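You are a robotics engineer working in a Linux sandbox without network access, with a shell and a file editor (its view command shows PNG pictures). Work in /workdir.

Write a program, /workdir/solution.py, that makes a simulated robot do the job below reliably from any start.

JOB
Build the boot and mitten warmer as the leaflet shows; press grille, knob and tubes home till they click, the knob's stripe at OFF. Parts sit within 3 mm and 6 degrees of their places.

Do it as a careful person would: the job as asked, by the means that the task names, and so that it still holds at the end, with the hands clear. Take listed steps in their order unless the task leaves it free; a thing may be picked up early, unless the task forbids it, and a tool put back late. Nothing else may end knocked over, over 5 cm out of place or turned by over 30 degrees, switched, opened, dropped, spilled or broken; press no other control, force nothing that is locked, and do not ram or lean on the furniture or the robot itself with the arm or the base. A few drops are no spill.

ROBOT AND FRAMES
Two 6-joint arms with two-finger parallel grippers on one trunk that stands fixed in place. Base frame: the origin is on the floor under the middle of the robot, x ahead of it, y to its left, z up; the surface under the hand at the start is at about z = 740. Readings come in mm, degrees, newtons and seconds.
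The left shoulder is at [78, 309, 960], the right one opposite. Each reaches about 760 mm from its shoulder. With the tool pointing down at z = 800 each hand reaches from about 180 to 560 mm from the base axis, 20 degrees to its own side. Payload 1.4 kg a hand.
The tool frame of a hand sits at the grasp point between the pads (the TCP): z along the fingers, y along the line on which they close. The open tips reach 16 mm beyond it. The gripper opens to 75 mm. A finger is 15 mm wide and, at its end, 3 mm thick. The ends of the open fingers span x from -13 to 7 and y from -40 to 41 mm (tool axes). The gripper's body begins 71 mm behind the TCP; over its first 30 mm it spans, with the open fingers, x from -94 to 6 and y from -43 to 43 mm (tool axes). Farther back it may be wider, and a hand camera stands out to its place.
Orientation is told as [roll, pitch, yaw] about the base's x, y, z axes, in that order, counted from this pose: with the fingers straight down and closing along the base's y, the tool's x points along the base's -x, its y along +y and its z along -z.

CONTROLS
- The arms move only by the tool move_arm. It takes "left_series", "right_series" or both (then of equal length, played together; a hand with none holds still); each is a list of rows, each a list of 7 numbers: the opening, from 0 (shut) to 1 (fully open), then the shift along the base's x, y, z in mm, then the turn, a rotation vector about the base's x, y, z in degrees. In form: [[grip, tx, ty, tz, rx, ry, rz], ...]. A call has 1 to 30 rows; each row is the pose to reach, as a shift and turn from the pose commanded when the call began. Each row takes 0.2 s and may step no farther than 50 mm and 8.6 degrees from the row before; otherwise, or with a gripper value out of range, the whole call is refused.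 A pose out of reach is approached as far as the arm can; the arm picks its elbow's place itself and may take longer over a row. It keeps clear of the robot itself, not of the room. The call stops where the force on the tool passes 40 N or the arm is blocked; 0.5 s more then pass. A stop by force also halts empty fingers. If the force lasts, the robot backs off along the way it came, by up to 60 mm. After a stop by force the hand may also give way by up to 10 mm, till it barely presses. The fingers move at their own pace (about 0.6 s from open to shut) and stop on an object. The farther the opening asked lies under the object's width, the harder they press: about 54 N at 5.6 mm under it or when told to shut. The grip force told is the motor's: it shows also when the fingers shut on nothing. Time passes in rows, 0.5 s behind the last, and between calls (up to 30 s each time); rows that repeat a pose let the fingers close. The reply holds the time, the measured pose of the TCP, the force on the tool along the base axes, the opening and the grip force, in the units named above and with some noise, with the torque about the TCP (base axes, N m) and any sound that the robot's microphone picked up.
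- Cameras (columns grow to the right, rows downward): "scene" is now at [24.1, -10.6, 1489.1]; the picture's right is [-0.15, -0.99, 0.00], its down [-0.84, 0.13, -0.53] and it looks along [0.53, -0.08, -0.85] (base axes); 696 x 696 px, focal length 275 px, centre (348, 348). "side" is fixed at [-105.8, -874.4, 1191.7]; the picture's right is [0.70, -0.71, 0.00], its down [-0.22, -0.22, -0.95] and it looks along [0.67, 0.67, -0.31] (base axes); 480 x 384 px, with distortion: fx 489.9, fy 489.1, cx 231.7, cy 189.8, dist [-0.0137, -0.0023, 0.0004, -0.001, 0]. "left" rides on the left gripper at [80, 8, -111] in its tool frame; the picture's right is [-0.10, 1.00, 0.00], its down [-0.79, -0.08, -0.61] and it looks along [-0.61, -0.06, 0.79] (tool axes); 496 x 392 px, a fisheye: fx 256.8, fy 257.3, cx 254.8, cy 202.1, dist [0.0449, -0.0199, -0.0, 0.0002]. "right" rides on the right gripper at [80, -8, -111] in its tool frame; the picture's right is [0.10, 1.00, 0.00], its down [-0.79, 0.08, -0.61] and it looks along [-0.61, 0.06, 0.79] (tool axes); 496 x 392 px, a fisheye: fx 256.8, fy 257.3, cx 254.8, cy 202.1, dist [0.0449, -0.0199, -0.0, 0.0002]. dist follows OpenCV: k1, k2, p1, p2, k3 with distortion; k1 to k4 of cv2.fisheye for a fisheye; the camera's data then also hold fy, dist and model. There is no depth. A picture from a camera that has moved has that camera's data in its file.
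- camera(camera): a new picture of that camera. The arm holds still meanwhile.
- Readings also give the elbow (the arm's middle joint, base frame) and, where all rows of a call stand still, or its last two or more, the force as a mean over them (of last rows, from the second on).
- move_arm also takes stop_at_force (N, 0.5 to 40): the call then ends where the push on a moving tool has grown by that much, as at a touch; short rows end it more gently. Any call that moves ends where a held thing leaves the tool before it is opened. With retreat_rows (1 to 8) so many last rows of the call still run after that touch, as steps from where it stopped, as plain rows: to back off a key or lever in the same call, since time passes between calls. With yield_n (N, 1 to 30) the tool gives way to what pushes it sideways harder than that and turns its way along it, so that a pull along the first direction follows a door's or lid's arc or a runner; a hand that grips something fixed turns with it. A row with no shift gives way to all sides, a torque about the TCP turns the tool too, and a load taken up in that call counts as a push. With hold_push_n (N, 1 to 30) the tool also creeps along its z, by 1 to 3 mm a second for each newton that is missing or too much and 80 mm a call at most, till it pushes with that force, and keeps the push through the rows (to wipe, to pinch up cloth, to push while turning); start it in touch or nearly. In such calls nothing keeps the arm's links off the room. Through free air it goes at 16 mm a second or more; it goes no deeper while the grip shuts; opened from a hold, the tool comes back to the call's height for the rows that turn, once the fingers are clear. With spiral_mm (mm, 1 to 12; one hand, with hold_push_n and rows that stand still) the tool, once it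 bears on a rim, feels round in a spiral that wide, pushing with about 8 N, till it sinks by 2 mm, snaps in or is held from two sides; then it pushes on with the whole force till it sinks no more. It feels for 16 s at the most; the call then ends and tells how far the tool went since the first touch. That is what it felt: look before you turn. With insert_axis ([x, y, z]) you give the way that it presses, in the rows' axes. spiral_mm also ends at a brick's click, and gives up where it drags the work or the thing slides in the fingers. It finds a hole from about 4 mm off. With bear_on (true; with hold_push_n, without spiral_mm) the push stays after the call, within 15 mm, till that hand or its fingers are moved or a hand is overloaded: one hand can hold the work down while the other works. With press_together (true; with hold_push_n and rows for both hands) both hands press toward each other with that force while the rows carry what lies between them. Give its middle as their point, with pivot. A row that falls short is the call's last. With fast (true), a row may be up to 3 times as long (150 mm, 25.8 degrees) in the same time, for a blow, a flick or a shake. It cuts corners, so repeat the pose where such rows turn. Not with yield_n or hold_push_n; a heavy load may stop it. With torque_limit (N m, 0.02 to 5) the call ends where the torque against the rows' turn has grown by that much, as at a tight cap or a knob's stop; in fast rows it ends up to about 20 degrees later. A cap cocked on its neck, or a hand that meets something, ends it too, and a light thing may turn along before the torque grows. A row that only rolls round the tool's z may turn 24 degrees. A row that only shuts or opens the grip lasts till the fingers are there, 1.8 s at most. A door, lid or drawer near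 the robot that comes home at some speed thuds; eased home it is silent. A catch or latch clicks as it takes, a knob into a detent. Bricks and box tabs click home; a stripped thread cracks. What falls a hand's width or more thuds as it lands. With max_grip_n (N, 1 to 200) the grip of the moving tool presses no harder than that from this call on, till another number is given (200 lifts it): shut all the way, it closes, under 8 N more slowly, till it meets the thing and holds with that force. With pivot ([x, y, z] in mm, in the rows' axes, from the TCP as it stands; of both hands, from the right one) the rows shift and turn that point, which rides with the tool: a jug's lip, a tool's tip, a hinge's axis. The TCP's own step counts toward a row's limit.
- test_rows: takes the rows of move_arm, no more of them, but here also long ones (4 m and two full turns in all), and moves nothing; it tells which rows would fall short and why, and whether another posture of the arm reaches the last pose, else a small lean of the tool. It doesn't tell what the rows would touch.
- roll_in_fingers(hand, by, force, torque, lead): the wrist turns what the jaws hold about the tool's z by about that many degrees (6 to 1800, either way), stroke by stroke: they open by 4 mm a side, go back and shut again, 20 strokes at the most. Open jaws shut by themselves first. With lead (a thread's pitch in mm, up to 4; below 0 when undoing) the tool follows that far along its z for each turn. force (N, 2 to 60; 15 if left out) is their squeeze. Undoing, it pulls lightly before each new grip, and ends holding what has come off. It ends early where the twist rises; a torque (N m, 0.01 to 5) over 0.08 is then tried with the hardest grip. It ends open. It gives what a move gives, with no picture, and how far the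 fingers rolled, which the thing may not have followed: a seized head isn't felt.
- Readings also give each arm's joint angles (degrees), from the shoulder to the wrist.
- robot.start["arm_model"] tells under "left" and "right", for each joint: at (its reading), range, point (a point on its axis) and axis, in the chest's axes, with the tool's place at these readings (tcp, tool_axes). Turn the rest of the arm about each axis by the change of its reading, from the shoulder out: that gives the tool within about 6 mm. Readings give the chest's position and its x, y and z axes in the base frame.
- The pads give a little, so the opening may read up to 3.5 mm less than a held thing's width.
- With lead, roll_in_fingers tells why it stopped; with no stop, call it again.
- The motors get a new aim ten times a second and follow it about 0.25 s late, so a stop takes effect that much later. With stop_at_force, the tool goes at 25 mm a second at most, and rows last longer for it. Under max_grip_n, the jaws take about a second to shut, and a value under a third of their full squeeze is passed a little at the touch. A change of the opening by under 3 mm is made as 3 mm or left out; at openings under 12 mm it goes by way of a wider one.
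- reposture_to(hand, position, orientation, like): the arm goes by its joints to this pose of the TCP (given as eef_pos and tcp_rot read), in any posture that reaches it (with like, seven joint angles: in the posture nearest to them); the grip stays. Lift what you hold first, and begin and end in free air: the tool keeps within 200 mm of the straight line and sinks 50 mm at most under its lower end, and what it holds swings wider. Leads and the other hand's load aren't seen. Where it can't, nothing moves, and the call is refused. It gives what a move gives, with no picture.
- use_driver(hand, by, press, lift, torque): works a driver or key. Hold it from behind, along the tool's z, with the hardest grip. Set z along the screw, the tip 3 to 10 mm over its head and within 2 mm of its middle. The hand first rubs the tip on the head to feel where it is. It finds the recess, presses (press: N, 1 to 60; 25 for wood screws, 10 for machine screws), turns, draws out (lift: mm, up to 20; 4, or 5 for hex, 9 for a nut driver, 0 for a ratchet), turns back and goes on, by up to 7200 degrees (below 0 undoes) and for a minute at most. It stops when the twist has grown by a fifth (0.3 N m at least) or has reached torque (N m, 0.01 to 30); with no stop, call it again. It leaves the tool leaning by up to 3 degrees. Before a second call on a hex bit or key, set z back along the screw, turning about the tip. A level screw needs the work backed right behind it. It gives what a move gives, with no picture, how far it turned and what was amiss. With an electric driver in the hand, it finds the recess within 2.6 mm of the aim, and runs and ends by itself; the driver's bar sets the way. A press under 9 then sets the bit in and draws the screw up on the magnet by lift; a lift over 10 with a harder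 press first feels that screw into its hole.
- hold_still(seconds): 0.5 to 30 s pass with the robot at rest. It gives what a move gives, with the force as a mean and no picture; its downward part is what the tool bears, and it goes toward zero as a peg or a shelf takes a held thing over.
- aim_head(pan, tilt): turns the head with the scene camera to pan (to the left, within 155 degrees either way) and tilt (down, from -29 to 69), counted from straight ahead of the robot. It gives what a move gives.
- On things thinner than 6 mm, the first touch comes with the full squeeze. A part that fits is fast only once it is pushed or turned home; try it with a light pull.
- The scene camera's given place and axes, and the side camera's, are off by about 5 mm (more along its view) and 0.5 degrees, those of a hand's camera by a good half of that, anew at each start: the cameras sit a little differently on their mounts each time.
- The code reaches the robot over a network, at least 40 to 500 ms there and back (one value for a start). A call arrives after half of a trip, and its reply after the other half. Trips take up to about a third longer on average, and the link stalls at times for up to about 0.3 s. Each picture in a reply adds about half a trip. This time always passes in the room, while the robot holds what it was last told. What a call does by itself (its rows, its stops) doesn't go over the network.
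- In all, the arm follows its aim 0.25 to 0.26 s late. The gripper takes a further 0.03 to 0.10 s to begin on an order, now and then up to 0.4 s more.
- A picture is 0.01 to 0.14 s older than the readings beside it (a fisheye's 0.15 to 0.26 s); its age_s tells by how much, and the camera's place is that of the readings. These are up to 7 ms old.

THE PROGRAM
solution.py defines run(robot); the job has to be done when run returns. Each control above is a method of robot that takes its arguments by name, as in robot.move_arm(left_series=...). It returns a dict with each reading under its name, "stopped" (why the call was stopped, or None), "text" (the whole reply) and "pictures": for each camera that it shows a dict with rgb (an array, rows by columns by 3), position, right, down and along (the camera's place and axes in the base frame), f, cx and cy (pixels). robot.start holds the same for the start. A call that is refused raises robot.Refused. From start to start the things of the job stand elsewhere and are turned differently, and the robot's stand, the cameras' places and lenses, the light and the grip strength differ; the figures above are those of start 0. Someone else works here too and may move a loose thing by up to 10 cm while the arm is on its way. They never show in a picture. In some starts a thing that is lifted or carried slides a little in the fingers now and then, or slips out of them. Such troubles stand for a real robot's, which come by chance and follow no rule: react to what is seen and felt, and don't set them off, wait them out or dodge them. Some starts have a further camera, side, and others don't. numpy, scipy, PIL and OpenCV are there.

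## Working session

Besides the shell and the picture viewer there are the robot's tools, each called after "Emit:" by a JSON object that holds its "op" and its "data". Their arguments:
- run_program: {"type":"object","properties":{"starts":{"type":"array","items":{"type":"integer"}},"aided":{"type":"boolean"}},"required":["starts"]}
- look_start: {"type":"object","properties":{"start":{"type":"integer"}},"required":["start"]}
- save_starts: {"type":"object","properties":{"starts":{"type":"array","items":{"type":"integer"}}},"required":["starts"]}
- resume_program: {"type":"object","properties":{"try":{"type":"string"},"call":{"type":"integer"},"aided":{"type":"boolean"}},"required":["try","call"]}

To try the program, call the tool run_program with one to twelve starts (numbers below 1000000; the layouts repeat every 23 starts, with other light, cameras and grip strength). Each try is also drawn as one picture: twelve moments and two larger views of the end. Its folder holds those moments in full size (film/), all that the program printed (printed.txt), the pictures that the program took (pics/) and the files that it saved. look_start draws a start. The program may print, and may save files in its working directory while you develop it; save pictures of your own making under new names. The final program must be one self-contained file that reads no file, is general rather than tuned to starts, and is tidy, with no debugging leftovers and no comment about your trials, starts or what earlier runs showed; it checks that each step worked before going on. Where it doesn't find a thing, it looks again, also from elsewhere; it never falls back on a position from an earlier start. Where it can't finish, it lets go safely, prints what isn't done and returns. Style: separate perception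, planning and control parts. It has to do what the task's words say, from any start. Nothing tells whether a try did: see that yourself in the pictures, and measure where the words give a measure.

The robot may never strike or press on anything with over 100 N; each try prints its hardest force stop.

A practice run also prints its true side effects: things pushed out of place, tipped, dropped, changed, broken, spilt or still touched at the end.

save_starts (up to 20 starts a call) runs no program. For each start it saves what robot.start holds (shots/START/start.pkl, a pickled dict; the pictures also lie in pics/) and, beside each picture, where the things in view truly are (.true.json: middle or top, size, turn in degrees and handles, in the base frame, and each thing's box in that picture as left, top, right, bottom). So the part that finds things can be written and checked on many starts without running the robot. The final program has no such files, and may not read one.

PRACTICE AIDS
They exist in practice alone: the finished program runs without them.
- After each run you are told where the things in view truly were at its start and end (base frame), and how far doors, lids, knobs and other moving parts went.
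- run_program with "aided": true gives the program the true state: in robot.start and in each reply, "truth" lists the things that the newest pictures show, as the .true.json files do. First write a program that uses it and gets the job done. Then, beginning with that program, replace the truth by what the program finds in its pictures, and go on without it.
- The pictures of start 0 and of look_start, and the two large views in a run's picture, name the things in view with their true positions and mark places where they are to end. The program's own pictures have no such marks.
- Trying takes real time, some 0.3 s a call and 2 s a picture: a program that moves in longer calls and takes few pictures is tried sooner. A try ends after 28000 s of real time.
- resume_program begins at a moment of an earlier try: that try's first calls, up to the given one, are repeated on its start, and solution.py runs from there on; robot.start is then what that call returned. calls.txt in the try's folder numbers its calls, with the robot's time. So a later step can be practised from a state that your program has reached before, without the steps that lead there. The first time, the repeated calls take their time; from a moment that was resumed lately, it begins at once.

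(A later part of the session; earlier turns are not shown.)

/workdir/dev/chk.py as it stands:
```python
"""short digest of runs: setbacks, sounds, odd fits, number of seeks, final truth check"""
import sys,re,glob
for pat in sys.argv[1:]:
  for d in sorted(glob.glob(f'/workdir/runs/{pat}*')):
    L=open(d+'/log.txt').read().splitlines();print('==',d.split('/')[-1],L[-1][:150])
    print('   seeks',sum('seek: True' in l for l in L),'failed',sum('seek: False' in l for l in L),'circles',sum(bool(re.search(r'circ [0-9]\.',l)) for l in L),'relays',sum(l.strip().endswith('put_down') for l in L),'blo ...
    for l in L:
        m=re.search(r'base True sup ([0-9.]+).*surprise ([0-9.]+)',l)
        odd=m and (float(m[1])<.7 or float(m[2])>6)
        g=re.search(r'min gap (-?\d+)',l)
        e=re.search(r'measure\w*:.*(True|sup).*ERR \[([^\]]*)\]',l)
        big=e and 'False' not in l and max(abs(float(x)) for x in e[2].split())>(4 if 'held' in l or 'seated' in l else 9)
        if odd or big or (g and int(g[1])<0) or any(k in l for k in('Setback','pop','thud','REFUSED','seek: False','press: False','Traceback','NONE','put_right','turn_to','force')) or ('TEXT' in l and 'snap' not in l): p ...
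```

Emit:
{"op": "run_program", "data": {"starts": [407,403,412,411,400,430,401,402,404,405,406,408], "aided": true}}

```text
start 407: the program ran to its end; ended at 958 s after 487 calls; force stops 0; side effects: none; picture: runs/043_start407/film.png
truly, at the start (base frame, mm): blower base middle [565.0, -71.0, 773.0], turned 1.0 degrees; fan impeller middle [377.0, 75.0, 753.0], turned 103.0 degrees; charcoal cartridge middle [366.0, -75.0, 760.0], turned -96.0 degrees; charcoal cartridge middle [358.0, -352.0, 760.0], turned 130.0 degrees; boot nozzle middle [435.0, -432.0, 774.0], turned -151.0 degrees; mitten nozzle middle [569.0, -188.0, 779.0], turned -61.0 degrees; mitten nozzle middle [501.0, -212.0, 779.0], turned 30.0 degrees; boot nozzle middle [430.0, -257.0, 774.0], turned -119.0 degrees; long air tube middle [771.0, 236.0, 756.0], turned -58.0 degrees; short air tube middle [548.0, 219.0, 763.0], turned 147.0 degrees; short air tube middle [698.0, 57.0, 756.0], turned 147.0 degrees; long air tube middle [544.0, 269.0, 762.0], turned -104.0 degrees; fan grille middle [443.0, 365.0, 750.0], turned 98.0 degrees; timer knob middle [721.0, -369.0, 749.0], turned 64.0 degrees; nozzle rack middle [550.0, -370.0, 749.0], turned -90.0 degrees; tube board middle [630.0, 254.0, 753.0], turned -111.0 degrees
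truly, at the end (base frame, mm): blower base middle [565.0, -71.0, 773.0], turned 1.0 degrees; fan impeller middle [470.0, -106.0, 788.0], turned -73.0 degrees; charcoal cartridge middle [545.0, -105.0, 795.0], turned -156.0 degrees; charcoal cartridge middle [601.0, -104.0, 795.0], turned -111.0 degrees; boot nozzle middle [675.0, -31.0, 927.0], turned -53.0 degrees; mitten nozzle middle [527.0, -33.0, 886.0], turned -143.0 degrees; mitten nozzle middle [601.0, -32.0, 886.0], turned 30.0 degrees; boot nozzle middle [453.0, -34.0, 927.0], turned -51.0 degrees; long air tube middle [675.0, -31.0, 843.0], turned 57.0 degrees; short air tube middle [527.0, -33.0, 820.0], turned 92.0 degrees; short air tube middle [601.0, -32.0, 820.0], turned -65.0 degrees; long air tube middle [453.0, -34.0, 843.0], turned -14.0 degrees; fan grille middle [470.0, -106.0, 799.0], turned 68.0 degrees; timer knob middle [670.0, -103.0, 805.0], turned 2.0 degrees
[487 958s] UNDONE [] real 1492s cpu 93s pics 104

start 403: the program ran to its end; ended at 880 s after 448 calls; force stops 0; side effects: none; picture: runs/043_start403/film.png
truly, at the start (base frame, mm): blower base middle [574.0, -66.0, 773.0], turned -47.0 degrees; fan impeller middle [453.0, 174.0, 753.0], turned -171.0 degrees; charcoal cartridge middle [365.0, 35.0, 760.0], turned -74.0 degrees; charcoal cartridge middle [353.0, -459.0, 760.0], turned -45.0 degrees; boot nozzle middle [357.0, -347.0, 774.0], turned 122.0 degrees; mitten nozzle middle [596.0, -570.0, 779.0], turned 8.0 degrees; mitten nozzle middle [430.0, -309.0, 779.0], turned -44.0 degrees; boot nozzle middle [437.0, -398.0, 774.0], turned 63.0 degrees; long air tube middle [658.0, 535.0, 756.0], turned 66.0 degrees; short air tube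 middle [693.0, 219.0, 756.0], turned 157.0 degrees; short air tube middle [520.0, 218.0, 756.0], turned 2.0 degrees; long air tube middle [685.0, 306.0, 762.0], turned -111.0 degrees; fan grille middle [426.0, 262.0, 750.0], turned 108.0 degrees; timer knob middle [361.0, -554.0, 749.0], turned -68.0 degrees; nozzle rack middle [550.0, -370.0, 749.0], turned -90.0 degrees; tube board middle [592.0, 270.0, 753.0], turned -101.0 degrees
truly, at the end (base frame, mm): blower base middle [574.0, -66.0, 773.0], turned -47.0 degrees; fan impeller middle [485.0, -19.0, 788.0], turned 21.0 degrees; charcoal cartridge middle [573.0, -116.0, 795.0], turned -68.0 degrees; charcoal cartridge middle [535.0, -74.0, 795.0], turned -138.0 degrees; boot nozzle middle [526.0, 42.0, 927.0], turned 135.0 degrees; mitten nozzle middle [626.0, -68.0, 886.0], turned 95.0 degrees; mitten nozzle middle [577.0, -13.0, 886.0], turned 80.0 degrees; boot nozzle middle [677.0, -122.0, 927.0], turned 112.0 degrees; long air tube middle [677.0, -122.0, 843.0], turned -114.0 degrees; short air tube middle [627.0, -68.0, 820.0], turned -133.0 degrees; short air tube middle [577.0, -13.0, 820.0], turned 79.0 degrees; long air tube middle [527.0, 41.0, 843.0], turned -3.0 degrees; fan grille middle [485.0, -19.0, 799.0], turned -74.0 degrees; timer knob middle [620.0, -167.0, 805.0], turned -48.0 degrees
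[448 880s] UNDONE [] real 1267s cpu 57s pics 95

start 412: the program ran to its end; ended at 805 s after 401 calls; force stops 0; side effects: none; picture: runs/043_start412/film.png
truly, at the start (base frame, mm): blower base middle [468.0, 27.0, 773.0], turned -89.0 degrees; fan impeller middle [366.0, 245.0, 753.0], turned 126.0 degrees; charcoal cartridge middle [408.0, -286.0, 760.0], turned 120.0 degrees; charcoal cartridge middle [368.0, -208.0, 760.0], turned 153.0 degrees; boot nozzle middle [511.0, -431.0, 774.0], turned 22.0 degrees; mitten nozzle middle [458.0, -214.0, 779.0], turned 103.0 degrees; mitten nozzle middle [633.0, -355.0, 779.0], turned 157.0 degrees; boot nozzle middle [411.0, -456.0, 774.0], turned -68.0 degrees; long air tube middle [385.0, 457.0, 756.0], turned -180.0 degrees; short air tube middle [498.0, 268.0, 762.0], turned 48.0 degrees; short air tube middle [627.0, 210.0, 762.0], turned -132.0 degrees; long air tube middle [709.0, 363.0, 756.0], turned -17.0 degrees; fan grille middle [366.0, 358.0, 750.0], turned 93.0 degrees; timer knob middle [578.0, -476.0, 749.0], turned 158.0 degrees; nozzle rack middle [550.0, -270.0, 749.0], turned -90.0 degrees; tube board middle [569.0, 341.0, 753.0], turned -93.0 degrees
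truly, at the end (base frame, mm): blower base middle [399.0, 25.0, 773.0], turned -87.0 degrees; fan impeller middle [360.0, 118.0, 788.0], turned 106.0 degrees; charcoal cartridge middle [364.0, 43.0, 795.0], turned 3.0 degrees; charcoal cartridge middle [367.0, -13.0, 795.0], turned -17.0 degrees; boot nozzle middle [431.0, 138.0, 927.0], turned 86.0 degrees; mitten nozzle middle [440.0, -10.0, 886.0], turned 83.0 degrees; mitten nozzle middle [435.0, 64.0, 886.0], turned -177.0 degrees; boot nozzle middle [443.0, -84.0, 927.0], turned -65.0 degrees; long air tube middle [431.0, 138.0, 843.0], turned -4.0 degrees; short air tube middle [439.0, -10.0, 820.0], turned 107.0 degrees; short air tube middle [435.0, 64.0, 820.0], turned 140.0 degrees; long air tube middle [443.0, -84.0, 843.0], turned 87.0 degrees; fan grille middle [360.0, 118.0, 799.0], turned -122.0 degrees; timer knob middle [371.0, -82.0, 805.0], turned -87.0 degrees
[401 805s] UNDONE [] real 1133s cpu 61s pics 86

start 411: the program ran to its end; ended at 804 s after 394 calls; force stops 0; side effects: none; picture: runs/043_start411/film.png
truly, at the start (base frame, mm): blower base middle [510.0, 100.0, 773.0], turned -90.0 degrees; fan impeller middle [638.0, 263.0, 753.0], turned -79.0 degrees; charcoal cartridge middle [362.0, 144.0, 760.0], turned -23.0 degrees; charcoal cartridge middle [631.0, 20.0, 760.0], turned -127.0 degrees; boot nozzle middle [736.0, -209.0, 774.0], turned -6.0 degrees; mitten nozzle middle [386.0, -355.0, 779.0], turned 118.0 degrees; mitten nozzle middle [418.0, -103.0, 779.0], turned 168.0 degrees; boot nozzle middle [675.0, -277.0, 774.0], turned 175.0 degrees; long air tube middle [446.0, 496.0, 763.0], turned -80.0 degrees; short air tube middle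 [491.0, 412.0, 763.0], turned -77.0 degrees; short air tube middle [680.0, 384.0, 756.0], turned 141.0 degrees; long air tube middle [629.0, 465.0, 756.0], turned -13.0 degrees; fan grille middle [384.0, 372.0, 750.0], turned 103.0 degrees; timer knob middle [396.0, -276.0, 749.0], turned 8.0 degrees; nozzle rack middle [550.0, -220.0, 749.0], turned -90.0 degrees; tube board middle [541.0, 465.0, 753.0], turned -74.0 degrees
truly, at the end (base frame, mm): blower base middle [510.0, 100.0, 773.0], turned -90.0 degrees; fan impeller middle [476.0, 195.0, 788.0], turned -32.0 degrees; charcoal cartridge middle [476.0, 120.0, 795.0], turned -30.0 degrees; charcoal cartridge middle [476.0, 64.0, 795.0], turned 173.0 degrees; boot nozzle middle [548.0, 212.0, 927.0], turned 25.0 degrees; mitten nozzle middle [548.0, 137.0, 886.0], turned -156.0 degrees; mitten nozzle middle [548.0, 63.0, 886.0], turned 123.0 degrees; boot nozzle middle [548.0, -11.0, 927.0], turned -117.0 degrees; long air tube middle [548.0, 211.0, 843.0], turned -1.0 degrees; short air tube middle [548.0, 63.0, 820.0], turned 134.0 degrees; short air tube middle [548.0, 137.0, 820.0], turned -154.0 degrees; long air tube middle [548.0, -11.0, 843.0], turned -70.0 degrees; fan grille middle [476.0, 195.0, 799.0], turned 73.0 degrees; timer knob middle [476.0, -5.0, 805.0], turned -88.0 degrees; tube board middle [541.0, 465.0, 753.0], turned -74.0 degrees
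[394 804s] UNDONE [] real 1142s cpu 65s pics 85

start 400: the program ran to its end; ended at 966 s after 475 calls; force stops 0; side effects: none; picture: runs/043_start400/film.png
truly, at the start (base frame, mm): blower base middle [547.0, -76.0, 773.0], turned -93.0 degrees; fan impeller middle [408.0, -107.0, 753.0], turned -18.0 degrees; charcoal cartridge middle [722.0, -227.0, 760.0], turned -108.0 degrees; charcoal cartridge middle [450.0, -487.0, 760.0], turned -6.0 degrees; boot nozzle middle [474.0, -382.0, 774.0], turned -150.0 degrees; mitten nozzle middle [453.0, -292.0, 779.0], turned 48.0 degrees; mitten nozzle middle [386.0, -396.0, 779.0], turned -75.0 degrees; boot nozzle middle [794.0, -370.0, 774.0], turned 26.0 degrees; long air tube middle [495.0, 311.0, 756.0], turned 23.0 degrees; short air tube middle [538.0, 194.0, 763.0], turned -74.0 degrees; short air tube middle [513.0, 132.0, 756.0], turned 54.0 degrees; long air tube middle [617.0, 302.0, 768.0], turned 63.0 degrees; fan grille middle [411.0, 195.0, 750.0], turned -44.0 degrees; timer knob middle [460.0, -540.0, 749.0], turned 45.0 degrees; nozzle rack middle [600.0, -370.0, 749.0], turned -90.0 degrees; tube board middle [600.0, 245.0, 753.0], turned -94.0 degrees
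truly, at the end (base frame, mm): blower base middle [547.0, -76.0, 773.0], turned -93.0 degrees; fan impeller middle [518.0, 20.0, 788.0], turned 23.0 degrees; charcoal cartridge middle [514.0, -55.0, 795.0], turned -149.0 degrees; charcoal cartridge middle [511.0, -110.0, 795.0], turned 36.0 degrees; boot nozzle middle [580.0, -188.0, 927.0], turned -96.0 degrees; mitten nozzle middle [587.0, -41.0, 886.0], turned 37.0 degrees; mitten nozzle middle [583.0, -115.0, 886.0], turned 19.0 degrees; boot nozzle middle [794.0, -370.0, 774.0], turned 26.0 degrees; long air tube middle [591.0, 33.0, 843.0], turned -133.0 degrees; short air tube middle [587.0, -41.0, 820.0], turned 15.0 degrees; short air tube middle [583.0, -115.0, 820.0], turned 175.0 degrees; long air tube middle [579.0, -189.0, 843.0], turned -173.0 degrees; fan grille middle [518.0, 21.0, 799.0], turned 88.0 degrees; timer knob middle [508.0, -179.0, 805.0], turned -93.0 degrees
[417 904s] Setback: the boot nozzle cannot be reached.
[420 907s] Setback: the boot nozzle cannot be reached.
[423 911s] Setback: the boot nozzle cannot be reached.
[426 914s] Setback: the boot nozzle cannot be reached.
[429 917s] Setback: the boot nozzle cannot be reached.
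[432 920s] Setback: the boot nozzle cannot be reached.
[435 923s] Setback: the boot nozzle cannot be reached.
[438 926s] Setback: the boot nozzle cannot be reached.
[441 929s] Setback: the boot nozzle cannot be reached.
[444 932s] Setback: the boot nozzle cannot be reached.
[447 935s] Setback: the boot nozzle cannot be reached.
[450 938s] Setback: the boot nozzle cannot be reached.
[453 941s] Setback: the boot nozzle cannot be reached.
[456 944s] Setback: the boot nozzle cannot be reached.
[459 947s] Setback: the boot nozzle cannot be reached.
[462 950s] Setback: the boot nozzle cannot be reached.
[465 953s] Setback: the boot nozzle cannot be reached.
[468 956s] Setback: the boot nozzle cannot be reached.
[471 959s] Setback: the boot nozzle cannot be reached.
[474 962s] Setback: the boot nozzle cannot be reached.
[475 966s] UNDONE ['boot nozzle'] real 1358s cpu 56s pics 108

start 430: the program ran to its end; ended at 2443 s after 1254 calls; force stops 0; side effects: md head long1 on the floor; picture: runs/043_start430/film.png
truly, at the start (base frame, mm): blower base middle [565.0, -71.0, 773.0], turned 1.0 degrees; fan impeller middle [377.0, 75.0, 753.0], turned 103.0 degrees; charcoal cartridge middle [366.0, -75.0, 760.0], turned -96.0 degrees; charcoal cartridge middle [358.0, -352.0, 760.0], turned 130.0 degrees; boot nozzle middle [435.0, -432.0, 774.0], turned -151.0 degrees; mitten nozzle middle [569.0, -188.0, 779.0], turned -61.0 degrees; mitten nozzle middle [501.0, -212.0, 779.0], turned 30.0 degrees; boot nozzle middle [430.0, -257.0, 774.0], turned -119.0 degrees; long air tube middle [771.0, 236.0, 756.0], turned -58.0 degrees; short air tube middle [548.0, 219.0, 763.0], turned 147.0 degrees; short air tube middle [698.0, 57.0, 756.0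], turned 147.0 degrees; long air tube middle [544.0, 269.0, 762.0], turned -104.0 degrees; fan grille middle [443.0, 365.0, 750.0], turned 98.0 degrees; timer knob middle [721.0, -369.0, 749.0], turned 64.0 degrees; nozzle rack middle [550.0, -370.0, 749.0], turned -90.0 degrees; tube board middle [630.0, 254.0, 753.0], turned -111.0 degrees
truly, at the end (base frame, mm): blower base middle [565.0, -71.0, 773.0], turned 1.0 degrees; fan impeller middle [470.0, -105.0, 788.0], turned -71.0 degrees; charcoal cartridge middle [545.0, -104.0, 795.0], turned -156.0 degrees; charcoal cartridge middle [601.0, -104.0, 795.0], turned -178.0 degrees; boot nozzle middle [453.0, -34.0, 927.0], turned -54.0 degrees; mitten nozzle middle [527.0, -33.0, 886.0], turned -144.0 degrees; mitten nozzle middle [601.0, -32.0, 886.0], turned 29.0 degrees; boot nozzle middle [291.0, -1809.0, 23.0], turned 7.0 degrees; long air tube middle [675.0, -31.0, 843.0], turned 57.0 degrees; short air tube middle [527.0, -33.0, 820.0], turned 91.0 degrees; short air tube middle [601.0, -32.0, 820.0], turned -63.0 degrees; long air tube middle [453.0, -34.0, 843.0], turned -15.0 degrees; fan grille middle [470.0, -106.0, 799.0], turned 77.0 degrees; timer knob middle [670.0, -103.0, 805.0], turned 1.0 degrees
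[407 892s] Setback: the boot nozzle is not where it was.
[473 1019s] Setback: no boot nozzle is to be seen.
[514 1094s] Setback: no boot nozzle is to be seen.
[555 1167s] Setback: no boot nozzle is to be seen.
[597 1245s] Setback: no boot nozzle is to be seen.
[638 1318s] Setback: no boot nozzle is to be seen.
[679 1393s] Setback: no boot nozzle is to be seen.
[720 1466s] Setback: no boot nozzle is to be seen.
[761 1539s] Setback: no boot nozzle is to be seen.
[802 1613s] Setback: no boot nozzle is to be seen.
[843 1688s] Setback: no boot nozzle is to be seen.
[884 1762s] Setback: no boot nozzle is to be seen.
[925 1838s] Setback: no boot nozzle is to be seen.
[966 1914s] Setback: no boot nozzle is to be seen.
[1007 1989s] Setback: no boot nozzle is to be seen.
[1048 2063s] Setback: no boot nozzle is to be seen.
[1089 2137s] Setback: no boot nozzle is to be seen.
[1130 2213s] Setback: no boot nozzle is to be seen.
[1171 2289s] Setback: no boot nozzle is to be seen.
[1212 2364s] Setback: no boot nozzle is to be seen.
[1253 2438s] Setback: no boot nozzle is to be seen.
[1254 2443s] UNDONE ['boot nozzle'] real 2942s cpu 192s pics 353

start 401: the program ran to its end; ended at 1072 s after 476 calls; force stops 0; side effects: none; picture: runs/043_start401/film.png
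truly, at the start (base frame, mm): blower base middle [492.0, 24.0, 773.0], turned -95.0 degrees; fan impeller middle [306.0, 185.0, 753.0], turned -75.0 degrees; charcoal cartridge middle [278.0, -106.0, 760.0], turned 21.0 degrees; charcoal cartridge middle [651.0, -178.0, 760.0], turned 119.0 degrees; boot nozzle middle [411.0, -456.0, 774.0], turned 74.0 degrees; mitten nozzle middle [403.0, -206.0, 779.0], turned 88.0 degrees; mitten nozzle middle [318.0, -34.0, 779.0], turned -140.0 degrees; boot nozzle middle [391.0, -380.0, 774.0], turned -125.0 degrees; long air tube middle [419.0, 558.0, 756.0], turned -144.0 degrees; short air tube middle [558.0, 347.0, 756.0], turned 99.0 degrees; short air tube middle [422.0, 282.0, 764.0], turned -62.0 degrees; long air tube middle [410.0, 384.0, 764.0], turned -107.0 degrees; fan grille middle [380.0, 457.0, 750.0], turned 70.0 degrees; timer knob middle [337.0, -266.0, 749.0], turned 98.0 degrees; tube board middle [474.0, 369.0, 753.0], turned -86.0 degrees; nozzle rack middle [500.0, -320.0, 749.0], turned -90.0 degrees
truly, at the end (base frame, mm): blower base middle [492.0, 24.0, 773.0], turned -95.0 degrees; fan impeller middle [466.0, 121.0, 788.0], turned -88.0 degrees; charcoal cartridge middle [455.0, -9.0, 795.0], turned -141.0 degrees; charcoal cartridge middle [460.0, 46.0, 795.0], turned -164.0 degrees; boot nozzle middle [539.0, 131.0, 927.0], turned 122.0 degrees; mitten nozzle middle [526.0, -16.0, 886.0], turned 75.0 degrees; mitten nozzle middle [533.0, 57.0, 886.0], turned -144.0 degrees; boot nozzle middle [521.0, -90.0, 927.0], turned -101.0 degrees; long air tube middle [521.0, -90.0, 843.0], turned 71.0 degrees; short air tube middle [527.0, -16.0, 820.0], turned 64.0 degrees; short air tube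 middle [533.0, 57.0, 820.0], turned 134.0 degrees; long air tube middle [539.0, 131.0, 843.0], turned -7.0 degrees; fan grille middle [466.0, 121.0, 799.0], turned -174.0 degrees; timer knob middle [449.0, -78.0, 805.0], turned -95.0 degrees; tube board middle [474.0, 369.0, 753.0], turned -86.0 degrees
[397 837s] Setback: the knob is not at OFF.
[405 861s] Setback: the knob is not at OFF.
[413 885s] Setback: the knob is not at OFF.
[421 908s] Setback: the knob is not at OFF.
[430 933s] Setback: the knob is not at OFF.
[438 957s] Setback: the knob is not at OFF.
[447 983s] Setback: the knob is not at OFF.
[455 1006s] Setback: the knob is not at OFF.
[463 1030s] Setback: the knob is not at OFF.
[471 1054s] Setback: the knob is not at OFF.
[476 1072s] UNDONE [] real 1379s cpu 54s pics 104

start 402: the program ran to its end; ended at 1036 s after 547 calls; force stops 0; side effects: none; picture: runs/043_start402/film.png
truly, at the start (base frame, mm): blower base middle [664.0, -9.0, 773.0], turned 107.0 degrees; fan impeller middle [426.0, 179.0, 753.0], turned 24.0 degrees; charcoal cartridge middle [384.0, 83.0, 760.0], turned 28.0 degrees; charcoal cartridge middle [476.0, -115.0, 760.0], turned -79.0 degrees; boot nozzle middle [462.0, -262.0, 774.0], turned -73.0 degrees; mitten nozzle middle [409.0, -325.0, 779.0], turned 85.0 degrees; mitten nozzle middle [436.0, -408.0, 779.0], turned -37.0 degrees; boot nozzle middle [707.0, -360.0, 774.0], turned -130.0 degrees; long air tube middle [654.0, 551.0, 756.0], turned -45.0 degrees; short air tube middle [549.0, 324.0, 756.0], turned 24.0 degrees; short air tube middle [509.0, 198.0, 756.0], turned 7.0 degrees; long air tube middle [571.0, 421.0, 756.0], turned -158.0 degrees; fan grille middle [449.0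, 315.0, 750.0], turned 70.0 degrees; timer knob middle [526.0, -402.0, 749.0], turned 161.0 degrees; nozzle rack middle [600.0, -320.0, 749.0], turned -90.0 degrees
truly, at the end (base frame, mm): blower base middle [664.0, -10.0, 773.0], turned 107.0 degrees; fan impeller middle [724.0, -90.0, 788.0], turned -6.0 degrees; charcoal cartridge middle [685.0, 35.0, 795.0], turned -24.0 degrees; charcoal cartridge middle [702.0, -19.0, 795.0], turned -123.0 degrees; boot nozzle middle [660.0, -127.0, 927.0], turned -110.0 degrees; mitten nozzle middle [616.0, 15.0, 886.0], turned 46.0 degrees; mitten nozzle middle [638.0, -56.0, 886.0], turned -47.0 degrees; boot nozzle middle [595.0, 85.0, 927.0], turned -80.0 degrees; long air tube middle [660.0, -127.0, 843.0], turned -117.0 degrees; short air tube middle [616.0, 15.0, 820.0], turned 75.0 degrees; short air tube middle [638.0, -56.0, 820.0], turned 151.0 degrees; long air tube middle [595.0, 85.0, 843.0], turned 6.0 degrees; fan grille middle [724.0, -90.0, 799.0], turned -125.0 degrees; timer knob middle [665.0, 101.0, 805.0], turned 107.0 degrees
[434 818s] Setback: stopped in row 7 (right hand): the held thing left the tool; the commanded pose is now the measured one.
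[547 1036s] UNDONE [] real 1556s cpu 70s pics 117

start 404: the program ran to its end; ended at 970 s after 431 calls; force stops 0; side effects: none; picture: runs/043_start404/film.png
truly, at the start (base frame, mm): blower base middle [460.0, -50.0, 773.0], turned -90.0 degrees; fan impeller middle [397.0, 420.0, 753.0], turned 11.0 degrees; charcoal cartridge middle [346.0, -239.0, 760.0], turned 119.0 degrees; charcoal cartridge middle [321.0, -72.0, 760.0], turned 156.0 degrees; boot nozzle middle [580.0, -406.0, 774.0], turned 174.0 degrees; mitten nozzle middle [563.0, -482.0, 779.0], turned 136.0 degrees; mitten nozzle middle [357.0, -304.0, 779.0], turned 105.0 degrees; boot nozzle middle [520.0, -295.0, 774.0], turned 33.0 degrees; long air tube middle [583.0, 364.0, 756.0], turned -159.0 degrees; short air tube middle [593.0, 237.0, 756.0], turned 126.0 degrees; short air tube middle [576.0, 104.0, 756.0], turned -22.0 degrees; long air tube middle [512.0, 275.0, 768.0], turned 84.0 degrees; fan grille middle [411.0, 289.0, 750.0], turned 27.0 degrees; timer knob middle [335.0, -403.0, 749.0], turned -166.0 degrees; tube board middle [500.0, 270.0, 753.0], turned -90.0 degrees; nozzle rack middle [472.0, -409.0, 749.0], turned -88.0 degrees
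truly, at the end (base frame, mm): blower base middle [460.0, -50.0, 773.0], turned -90.0 degrees; fan impeller middle [426.0, 45.0, 788.0], turned -50.0 degrees; charcoal cartridge middle [425.0, -86.0, 795.0], turned -8.0 degrees; charcoal cartridge middle [426.0, -30.0, 795.0], turned -46.0 degrees; boot nozzle middle [498.0, 61.0, 927.0], turned -110.0 degrees; mitten nozzle middle [498.0, -13.0, 886.0], turned 178.0 degrees; mitten nozzle middle [498.0, -87.0, 886.0], turned 180.0 degrees; boot nozzle middle [498.0, -161.0, 926.0], turned 84.0 degrees; long air tube middle [498.0, -161.0, 843.0], turned 68.0 degrees; short air tube middle [498.0, -87.0, 820.0], turned 133.0 degrees; short air tube middle [498.0, -13.0, 820.0], turned 10.0 degrees; long air tube middle [498.0, 61.0, 843.0], turned -8.0 degrees; fan grille middle [426.0, 45.0, 799.0], turned -108.0 degrees; timer knob middle [426.0, -155.0, 805.0], turned -89.0 degrees; nozzle rack middle [471.0, -409.0, 749.0], turned -88.0 degrees
[431 969s] UNDONE [] real 1365s cpu 60s pics 93

start 405: the program ran to its end; ended at 984 s after 513 calls; force stops 0; side effects: none; picture: runs/043_start405/film.png
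truly, at the start (base frame, mm): blower base middle [571.0, 48.0, 773.0], turned -90.0 degrees; fan impeller middle [438.0, 192.0, 753.0], turned -47.0 degrees; charcoal cartridge middle [411.0, -88.0, 760.0], turned 42.0 degrees; charcoal cartridge middle [502.0, -209.0, 760.0], turned 144.0 degrees; boot nozzle middle [630.0, -445.0, 774.0], turned 133.0 degrees; mitten nozzle middle [503.0, -412.0, 779.0], turned 150.0 degrees; mitten nozzle middle [704.0, -67.0, 779.0], turned -90.0 degrees; boot nozzle middle [471.0, -273.0, 774.0], turned -96.0 degrees; long air tube middle [690.0, 483.0, 765.0], turned -38.0 degrees; short air tube middle [473.0, 403.0, 756.0], turned -169.0 degrees; short air tube middle [503.0, 347.0, 756.0], turned 127.0 degrees; long air tube middle [495.0, 471.0, 756.0], turned 16.0 degrees; fan grille middle [393.0, 461.0, 750.0], turned 14.0 degrees; timer knob middle [677.0, -149.0, 749.0], turned -50.0 degrees; tube board middle [661.0, 344.0, 753.0], turned -108.0 degrees; nozzle rack middle [600.0, -270.0, 749.0], turned -90.0 degrees
truly, at the end (base frame, mm): blower base middle [571.0, 48.0, 773.0], turned -90.0 degrees; fan impeller middle [537.0, 144.0, 788.0], turned 156.0 degrees; charcoal cartridge middle [537.0, 68.0, 795.0], turned 109.0 degrees; charcoal cartridge middle [537.0, 12.0, 795.0], turned -66.0 degrees; boot nozzle middle [609.0, 159.0, 927.0], turned -175.0 degrees; mitten nozzle middle [608.0, 11.0, 886.0], turned 143.0 degrees; mitten nozzle middle [609.0, 85.0, 886.0], turned -98.0 degrees; boot nozzle middle [609.0, -63.0, 927.0], turned -67.0 degrees; long air tube middle [609.0, -63.0, 843.0], turned 155.0 degrees; short air tube middle [609.0, 11.0, 820.0], turned 113.0 degrees; short air tube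 middle [609.0, 85.0, 820.0], turned 61.0 degrees; long air tube middle [609.0, 159.0, 843.0], turned 15.0 degrees; fan grille middle [537.0, 143.0, 799.0], turned -16.0 degrees; timer knob middle [537.0, -57.0, 805.0], turned -91.0 degrees
[93 172s] Setback: the knob is not as expected.
[301 575s] Setback: the short tube has come loose.
[513 984s] UNDONE [] real 1474s cpu 67s pics 108

start 406: the program ran to its end; ended at 954 s after 473 calls; force stops 0; side effects: none; picture: runs/043_start406/film.png
truly, at the start (base frame, mm): blower base middle [486.0, 43.0, 773.0], turned 89.0 degrees; fan impeller middle [337.0, 252.0, 753.0], turned -7.0 degrees; charcoal cartridge middle [408.0, -442.0, 760.0], turned -139.0 degrees; charcoal cartridge middle [621.0, -144.0, 760.0], turned 8.0 degrees; boot nozzle middle [535.0, -454.0, 774.0], turned 37.0 degrees; mitten nozzle middle [355.0, 127.0, 779.0], turned 141.0 degrees; mitten nozzle middle [425.0, -169.0, 779.0], turned 37.0 degrees; boot nozzle middle [443.0, -271.0, 774.0], turned -134.0 degrees; long air tube middle [583.0, 518.0, 756.0], turned 58.0 degrees; short air tube middle [639.0, 303.0, 756.0], turned 167.0 degrees; short air tube middle [576.0, 252.0, 768.0], turned 156.0 degrees; long air tube middle [617.0, 426.0, 762.0], turned -147.0 degrees; fan grille middle [441.0, 470.0, 750.0], turned -150.0 degrees; timer knob middle [445.0, -370.0, 749.0], turned 36.0 degrees; tube board middle [550.0, 370.0, 753.0], turned -90.0 degrees; nozzle rack middle [550.0, -270.0, 749.0], turned -90.0 degrees
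truly, at the end (base frame, mm): blower base middle [486.0, 43.0, 773.0], turned 89.0 degrees; fan impeller middle [519.0, -52.0, 788.0], turned -61.0 degrees; charcoal cartridge middle [519.0, 22.0, 795.0], turned -118.0 degrees; charcoal cartridge middle [520.0, 79.0, 795.0], turned 54.0 degrees; boot nozzle middle [449.0, 155.0, 927.0], turned 74.0 degrees; mitten nozzle middle [448.0, 81.0, 886.0], turned -167.0 degrees; mitten nozzle middle [447.0, 7.0, 886.0], turned 21.0 degrees; boot nozzle middle [446.0, -67.0, 927.0], turned -58.0 degrees; long air tube middle [449.0, 154.0, 843.0], turned -16.0 degrees; short air tube middle [448.0, 80.0, 820.0], turned 35.0 degrees; short air tube middle [447.0, 6.0, 820.0], turned 105.0 degrees; long air tube middle [446.0, -68.0, 843.0], turned 0.0 degrees; fan grille middle [518.0, -52.0, 799.0], turned 180.0 degrees; timer knob middle [521.0, 148.0, 805.0], turned 89.0 degrees
[148 287s] Setback: the cartridge is not as expected.
[473 954s] UNDONE [] real 1355s cpu 83s pics 101

start 408: the program ran to its end; ended at 803 s after 435 calls; force stops 0; side effects: none; picture: runs/043_start408/film.png
truly, at the start (base frame, mm): blower base middle [557.0, 111.0, 773.0], turned -101.0 degrees; fan impeller middle [394.0, 283.0, 753.0], turned -105.0 degrees; charcoal cartridge middle [382.0, 70.0, 760.0], turned -137.0 degrees; charcoal cartridge middle [415.0, 187.0, 760.0], turned 165.0 degrees; boot nozzle middle [417.0, -262.0, 774.0], turned -165.0 degrees; mitten nozzle middle [369.0, -28.0, 779.0], turned -158.0 degrees; mitten nozzle middle [393.0, -188.0, 779.0], turned -98.0 degrees; boot nozzle middle [627.0, -255.0, 774.0], turned -27.0 degrees; long air tube middle [656.0, 506.0,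 756.0], turned -51.0 degrees; short air tube middle [490.0, 393.0, 763.0], turned -116.0 degrees; short air tube middle [639.0, 336.0, 756.0], turned 69.0 degrees; long air tube middle [416.0, 429.0, 756.0], turned 110.0 degrees; fan grille middle [380.0, 492.0, 750.0], turned 127.0 degrees; timer knob middle [471.0, -352.0, 749.0], turned -69.0 degrees; tube board middle [550.0, 420.0, 753.0], turned -90.0 degrees; nozzle rack middle [550.0, -220.0, 749.0], turned -90.0 degrees
truly, at the end (base frame, mm): blower base middle [557.0, 111.0, 773.0], turned -101.0 degrees; fan impeller middle [541.0, 210.0, 788.0], turned 86.0 degrees; charcoal cartridge middle [517.0, 81.0, 795.0], turned -117.0 degrees; charcoal cartridge middle [527.0, 137.0, 795.0], turned 11.0 degrees; boot nozzle middle [573.0, -5.0, 927.0], turned -124.0 degrees; mitten nozzle middle [601.0, 141.0, 886.0], turned -161.0 degrees; mitten nozzle middle [587.0, 67.0, 886.0], turned -29.0 degrees; boot nozzle middle [614.0, 213.0, 927.0], turned 7.0 degrees; long air tube middle [574.0, -5.0, 843.0], turned 63.0 degrees; short air tube middle [601.0, 140.0, 820.0], turned 119.0 degrees; short air tube middle [587.0, 67.0, 820.0], turned -139.0 degrees; long air tube middle [615.0, 213.0, 843.0], turned -108.0 degrees; fan grille middle [541.0, 210.0, 799.0], turned -71.0 degrees; timer knob middle [504.0, 14.0, 805.0], turned -102.0 degrees; tube board middle [550.0, 420.0, 753.0], turned -90.0 degrees
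[435 803s] UNDONE [] real 1145s cpu 52s pics 94
```

```bash
cd /workdir && python dev/chk.py 043 2>&1 | grep -v "no boot nozzle is to be seen" | grep -v "cannot be reached" | cut -c1-200 | head -150
```

```text
== 043_start400 [475   966] UNDONE ['boot nozzle'] real 1358s cpu 56s pics 108
   seeks 12 failed 0 circles 3 relays 3 blocked 0
   [154   316]   measure_held: sup 0.97 vis 0.52 moved 2.0mm 0.8d at [ 8.8 -0.  19.5] ax -47.0 0.3 ERR [ 4.1 -1.9 -0.8] tilt est 0 true 1 
== 043_start401 [476  1072] UNDONE [] real 1379s cpu 54s pics 104
   seeks 13 failed 0 circles 4 relays 1 blocked 0
   [152   311]   measure_held: sup 0.91 vis 0.55 moved 1.3mm 0.4d at [10.2  0.2 19.6] ax -39.5 -0.3 ERR [ 0.3  4.1 -1.8] tilt est 1 true 2 
   [397   837] Setback: the knob is not at OFF.
   [397   837] put_right 
   [405   861] Setback: the knob is not at OFF.
   [405   861] put_right 
   [413   885] Setback: the knob is not at OFF.
   [413   885] put_right 
   [417   897]  look: right base True sup 0.85 vis 0.40 moved 2.5mm 0.3d surprise 12.1 
   [421   908] Setback: the knob is not at OFF.
   [421   908] put_right 
   [430   933] Setback: the knob is not at OFF.
   [430   933] put_right 
   [434   945]  look: right base True sup 0.93 vis 0.38 moved 1.9mm 0.2d surprise 7.2 
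   [438   957] Setback: the knob is not at OFF.
   [438   957] put_right 
   [447   983] Setback: the knob is not at OFF.
   [447   983] put_right 
   [455  1006] Setback: the knob is not at OFF.
   [455  1006] put_right 
   [463  1030] Setback: the knob is not at OFF.
   [463  1030] put_right 
   [471  1054] Setback: the knob is not at OFF.
   [471  1054] put_right 
== 043_start402 [547  1036] UNDONE [] real 1556s cpu 70s pics 117
   seeks 13 failed 0 circles 9 relays 6 blocked 0
   [410   775]  measure_held: sup 0.83 vis 0.79 moved 1.8mm 0.3d at [-4.  -0.6  7.3] ax -137.5 -0.2 ERR [4.6 1.6 0.6] tilt est 90 true 91 
   [433   817]   TEXT move_arm stopped in row 7 (right hand): the held thing left the tool; the commanded pose is now the measured one None
   [434   818] Setback: stopped in row 7 (right hand): the held thing left the tool; the commanded pose is now the measured one.
== 043_start403 [448   880] UNDONE [] real 1267s cpu 57s pics 95
   seeks 13 failed 0 circles 8 relays 3 blocked 0
   [198   378]  measure_held: sup 0.95 vis 0.52 moved 0.4mm 0.3d at [-0.6 -0.2  8.4] ax -53.6 -0.1 ERR [-4.4 -1.3 -0.4] tilt est 90 true 90 
   [274   535]  measure_held: sup 0.94 vis 0.49 moved 0.7mm 0.6d at [-8.4  0.3 -1.3] ax -40.4 0.2 ERR [ 3.8 -4.7  1.2] tilt est 1 true 1 
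   [299   580]  measure_held: sup 0.94 vis 0.49 moved 0.6mm 0.3d at [-11.1   0.   -1.4] ax -42.3 0.1 ERR [ 8.2 -1.6  1.3] tilt est 1 true 1 
   [330   641]  measure_held: sup 0.60 vis 0.56 moved 1.3mm 0.2d at [-1.   0.2  8.2] ax 30.1 -0.1 ERR [-6.   3.4 -0.1] tilt est 83 true 83 
   [361   707]  measure_held: sup 0.82 vis 0.62 moved 1.2mm 0.7d at [-35.8   0.6  40.9] ax 42.8 -0.4 ERR [-5.4  2.   1.9] tilt est 89 true 89 
   [410   810]  measure_held: sup 0.90 vis 0.59 moved 0.4mm 1.1d at [ 0.6 -0.3  8.2] ax -39.1 0.4 ERR [ 4.3 -2.4  2. ] tilt est 2 true 0 
   [433   852]  measure_held: sup 0.87 vis 0.60 moved 1.3mm 0.2d at [-0.9  0.2  7.5] ax -52.4 -0.1 ERR [ 5.  -2.2  1.3] tilt est 0 true 0 
== 043_start404 [431   969] UNDONE [] real 1365s cpu 60s pics 93
   seeks 13 failed 0 circles 1 relays 3 blocked 0
   [224   512]   measure_held: sup 0.88 vis 0.69 moved 0.9mm 0.1d at [-34.8  -0.3  26.5] ax -112.7 -0.4 ERR [ 0.2  4.6 -0.8] tilt est 90 true 92 
== 043_start405 [513   984] UNDONE [] real 1474s cpu 67s pics 108
   seeks 14 failed 2 circles 7 relays 5 blocked 0
   [ 93   172] Setback: the knob is not as expected.
   [289   552]   mount: seek: False 
   [295   564]   mount: seek: False 
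   [301   575]   TEXT move_arm None pop
   [301   575] Setback: the short tube has come loose.
   [418   809]  route: right 21 min gap -3 
== 043_start406 [473   954] UNDONE [] real 1355s cpu 83s pics 101
   seeks 13 failed 0 circles 5 relays 4 blocked 0
   [133   259]   measure_held: sup 1.00 vis 0.57 moved 1.0mm 0.7d at [ 7.3 -0.2 23.3] ax -29.3 0.4 ERR [ 4.3 -0.5 -2.6] tilt est 1 true 3 
   [148   287] Setback: the cartridge is not as expected.
   [165   315]   measure_held: sup 0.92 vis 0.53 moved 2.6mm 0.5d at [ 9.5  0.2 19. ] ax -45.6 -0.2 ERR [ 0.5  4.3 -0.7] tilt est 1 true 1 
   [179   363]  measure: long tube True sup 0.79 vis 0.62 moved 0.6mm 2.0d [626.  402.8 757.3] lean 84 ERR [ 12.5 -18.2  -4.7] tilt est 84 true 85 
   [337   676]  measure_held: sup 0.85 vis 0.79 moved 1.8mm 0.8d at [-12.9  -0.3  19.4] ax -131.4 0.2 ERR [ 4.9 -1.7 -0.8] tilt est 89 true 90 
== 043_start407 [487   958] UNDONE [] real 1492s cpu 93s pics 104
   seeks 13 failed 2 circles 11 relays 3 blocked 0
   [123   226]  measure_held: sup 0.87 vis 0.65 moved 0.8mm 0.7d at [ 4.6 -0.4 12.8] ax -45.9 0.4 ERR [ 1.2 -4.2  3. ] tilt est 1 true 1 yaw err -1.1 
   [151   277]  measure_held: sup 1.00 vis 0.70 moved 1.9mm 0.7d at [ 8.8  0.3 22.5] ax -34.6 -0.3 ERR [ 4.  -5.5 -1.2] tilt est 1 true 1 
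   [231   439]  route: left 93 min gap -13 
   [363   708]   seek: False 
   [422   838]   seek: False 
== 043_start408 [435   803] UNDONE [] real 1145s cpu 52s pics 94
   seeks 13 failed 0 circles 3 relays 3 blocked 0
   [ 94   166]  measure_held: sup 0.98 vis 0.68 moved 0.3mm 0.1d at [ 2.7 -0.2 15.3] ax -25.0 0.1 ERR [-4.4 -2.6  1.6] tilt est 0 true 1 yaw err -0.3 
   [159   282]  measure: short tube True sup 0.86 vis 0.99 moved 8.5mm 3.8d [486.  396.1 752.8] lean 95 ERR [  5.8  -1.6 -10.2] tilt est 85 true 100 
   [220   395]  measure_held: sup 0.86 vis 0.77 moved 2.8mm 1.8d at [-1.9 -0.3 11.3] ax -130.1 -0.1 ERR [ 5.8 -2.5 -1.2] tilt est 90 true 91 
== 043_start411 [394   804] UNDONE [] real 1142s cpu 65s pics 85
   seeks 13 failed 0 circles 0 relays 1 blocked 0
   [384   783]   TEXT move_arm None pop
== 043_start412 [401   805] UNDONE [] real 1133s cpu 61s pics 86
   seeks 13 failed 0 circles 2 relays 1 blocked 0
   [ 22    50]  measure: long tube True sup 0.53 vis 0.36 moved 1.2mm 1.1d [384.2 410.5 755.8] lean 90 ERR [  1.7 -45.6  -0.2] tilt est 90 true 90 
   [180   348]   measure_held: sup 0.87 vis 0.43 moved 7.7mm 1.7d at [-9.9  0.3 24.7] ax 28.3 -0.5 ERR [-0.2 -0.6 -4.9] tilt est 2 true 0 
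== 043_start430 [1254  2443] UNDONE ['boot nozzle'] real 2942s cpu 192s pics 353
   seeks 12 failed 0 circles 5 relays 3 blocked 0
   [202   414]  measure_held: sup 0.81 vis 0.72 moved 1.1mm 1.1d at [-9.7  0.3 15.8] ax 49.2 0.1 ERR [-4.2 -0.7  1.3] tilt est 81 true 98 
   [221   465]  route: left 64 min gap -13 
   [372   816]   TEXT hold_still None thud
   [374   818]   TEXT move_arm None thud
   [407   892] Setback: the boot nozzle is not where it was.
```

```bash
cd /workdir && awk -v a=370 -v b=420 '{n=substr($0,2,4)+0; if(n>=a&&n<=b)print}' runs/043_start430/log.txt | cut -c1-220
```

```text
[370   807]  look: left base False  
[370   807]  measure_held: sup 0.85 vis 0.73 moved 1.1mm 0.3d at [-38.2  -0.4  57. ] ax 42.1 0.2 ERR [-2.6 -0.   1.7] tilt est 89 true 89 
[370   807]  put_down 
[370   807]   route: left 118 min gap 20 
[372   816]   TEXT hold_still None thud
[373   816]   look: left base False  
[373   816]   measure_held: sup 0.80 vis 0.75 moved 0.8mm 0.7d at [-37.9   0.1  57. ] ax 42.6 0.2 ERR [-0.7 -0.3 -0.2] tilt est 90 true 90 
[374   818]   TEXT move_arm None thud
[378   825]   let_go:  
[378   825] supply ======== long tube (real 1186s, 82 pics)
[378   825]  next_move: long tube right cost 9.3 sure True from [ 360. -160.  756.] lean 36 roll 0 to (111.0, 38.0) lean 54 hold 58 open 44 
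[378   825]  route: left 136 min gap 19 
[382   836]  look: right base False  
[382   836]  measure: long tube True sup 0.98 vis 1.00 moved 0.3mm 1.6d [ 355.4 -161.8  755.7] lean 90 ERR [-1.2 -1.3 -0.3] tilt est 90 true 90 
[382   836]  measure: boot nozzle False sup 0.00 vis 0.37 moved 0.0mm 0.0d [ 431.5 -256.3  775.2] lean 0 ERR [ -3.5 174.4   1.2] tilt est 0 true 0 
[382   836]  next_move: long tube right cost 9.2 sure True from [ 355. -162.  756.] lean 36 roll -0 to (111.0, 38.0) lean 54 hold 58 open 44 
[382   836]  route: right 99 min gap 2 
[386   846]  look: right base True sup 0.85 vis 0.27 moved 2.1mm 0.4d surprise 2.5 
[386   846]  measure: long tube True sup 0.81 vis 1.00 moved 0.1mm 0.1d [ 357.4 -161.9  755.8] lean 90 ERR [ 1.  -0.7 -0.2] tilt est 90 true 90 
[388   852]  grip: width 30.8 at [46.7 -0.  40.7] ax -54.1 0.0 
[391   855]  look: right base True sup 0.92 vis 0.25 moved 0.6mm 0.3d surprise 2.2 
[391   855]  measure_held: sup 1.00 vis 0.75 moved 0.5mm 0.8d at [47.  -0.3 40.9] ax -54.6 0.7 ERR [ 0.7 -1.3 -0.5] tilt est 89 true 90 
[391   855]  fit 
[391   855]   route: right 118 min gap 15 
[395   865]   look: right base False  
[395   865]   measure_held: sup 0.64 vis 0.75 moved 1.0mm 1.0d at [46.3 -0.3 41.6] ax -53.2 0.4 ERR [1.7 0.8 0.1] tilt est 1 true 0 
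[397   871]   steer: aim [0. 0.] F 3.0 h -1.0 circ 0 -> [-0.1 -0.3 -0.1] w 30.8 
[398   875]   steer: aim [0. 0.] F 3.0 h -1.0 circ 1.1 -> [  1.2   1.1 -15.4] w 30.8 
[399   877]   steer: aim [1.2 1.1] F 3.9 h -20.0 circ 0 -> [  1.5   1.4 -18.6] w 30.8 
[399   877]   seek: True 
[400   882]   TEXT move_arm None snap
[400   882]   steer: aim [1.5 1.4] F 21.0 h -18.6 circ 0 -> [ -0.6  -0.1 -19.4] w 30.8 
[400   882]   press_home: press: True 
[402   884]   let_go:  
[404   886]   look: right base False  
[404   886]   measure_seated: long tube True sup 0.76 vis 0.38 moved 0.4mm 0.8d lean 0.8 ERR [ 0.2 -0.4 -0.7] tilt est 1 true 0 
[404   886] supply ======== boot nozzle (real 1303s, 87 pics)
[404   886]  next_move: boot nozzle right cost 2.3 sure True from [ 432. -256.  775.] lean 25 roll -0 to (-111.0, 38.0) lean 25 hold -0 open 57 
[407   892]  look: right base False  
[407   892]  find: boot nozzle False  
[407   892]  measure: boot nozzle False sup 0.08 vis 1.00 moved 2.7mm 0.2d [ 431.5 -256.3  775.2] lean 0 ERR [ -3.5 175.    1.2] tilt est 0 true 0 
[407   892]  find: boot nozzle False  
[407   892] Setback: the boot nozzle is not where it was.
[407   892] clear_hands 
[407   892] supply ======== boot nozzle (real 1317s, 88 pics)
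[407   892]  next_move: boot nozzle right cost 2.4 sure True from [ 434. -432.  777.] lean 25 roll -0 to (-111.0, 38.0) lean 25 hold -0 open 57 
[410   897]  look: right base False  
[410   897]  find: boot nozzle False  
[410   897]  find: boot nozzle False  
[410   897]  measure: boot nozzle True sup 0.81 vis 1.00 moved 1.4mm 0.1d [ 433.1 -432.7  777.7] lean 0 ERR [ 0.7 -1.4  3.7] tilt est 0 true 0 
[410   897]  measure: rack True sup 0.94 vis 0.64 moved 2.2mm 0.1d [ 551.5 -372.5  758. ] lean 0  
[410   897]  next_move: boot nozzle right cost 2.4 sure True from [ 433. -433.  778.] lean 25 roll -0 to (-111.0, 38.0) lean 25 hold -0 open 57 
[414   905]  look: right base False  
[414   905]  measure: boot nozzle True sup 0.79 vis 1.00 moved 2.8mm 1.7d [ 434.7 -432.4  775.4] lean 2 ERR [ 2.3 -1.1  1.4] tilt est 2 true 0 
[416   911]  grip: width 44.1 at [0.  0.  8.2] ax -25.0 0.0 
[419   914]  look: right base False  
[419   914]  measure_held: sup 0.77 vis 0.57 moved 0.6mm 0.8d at [-0.5  0.   8.5] ax -24.2 0.1 ERR [ 2.4 -0.5  0.3] tilt est 2 true 1 
[419   914]  fit 
[419   914]   route: right 112 min gap 15 
```

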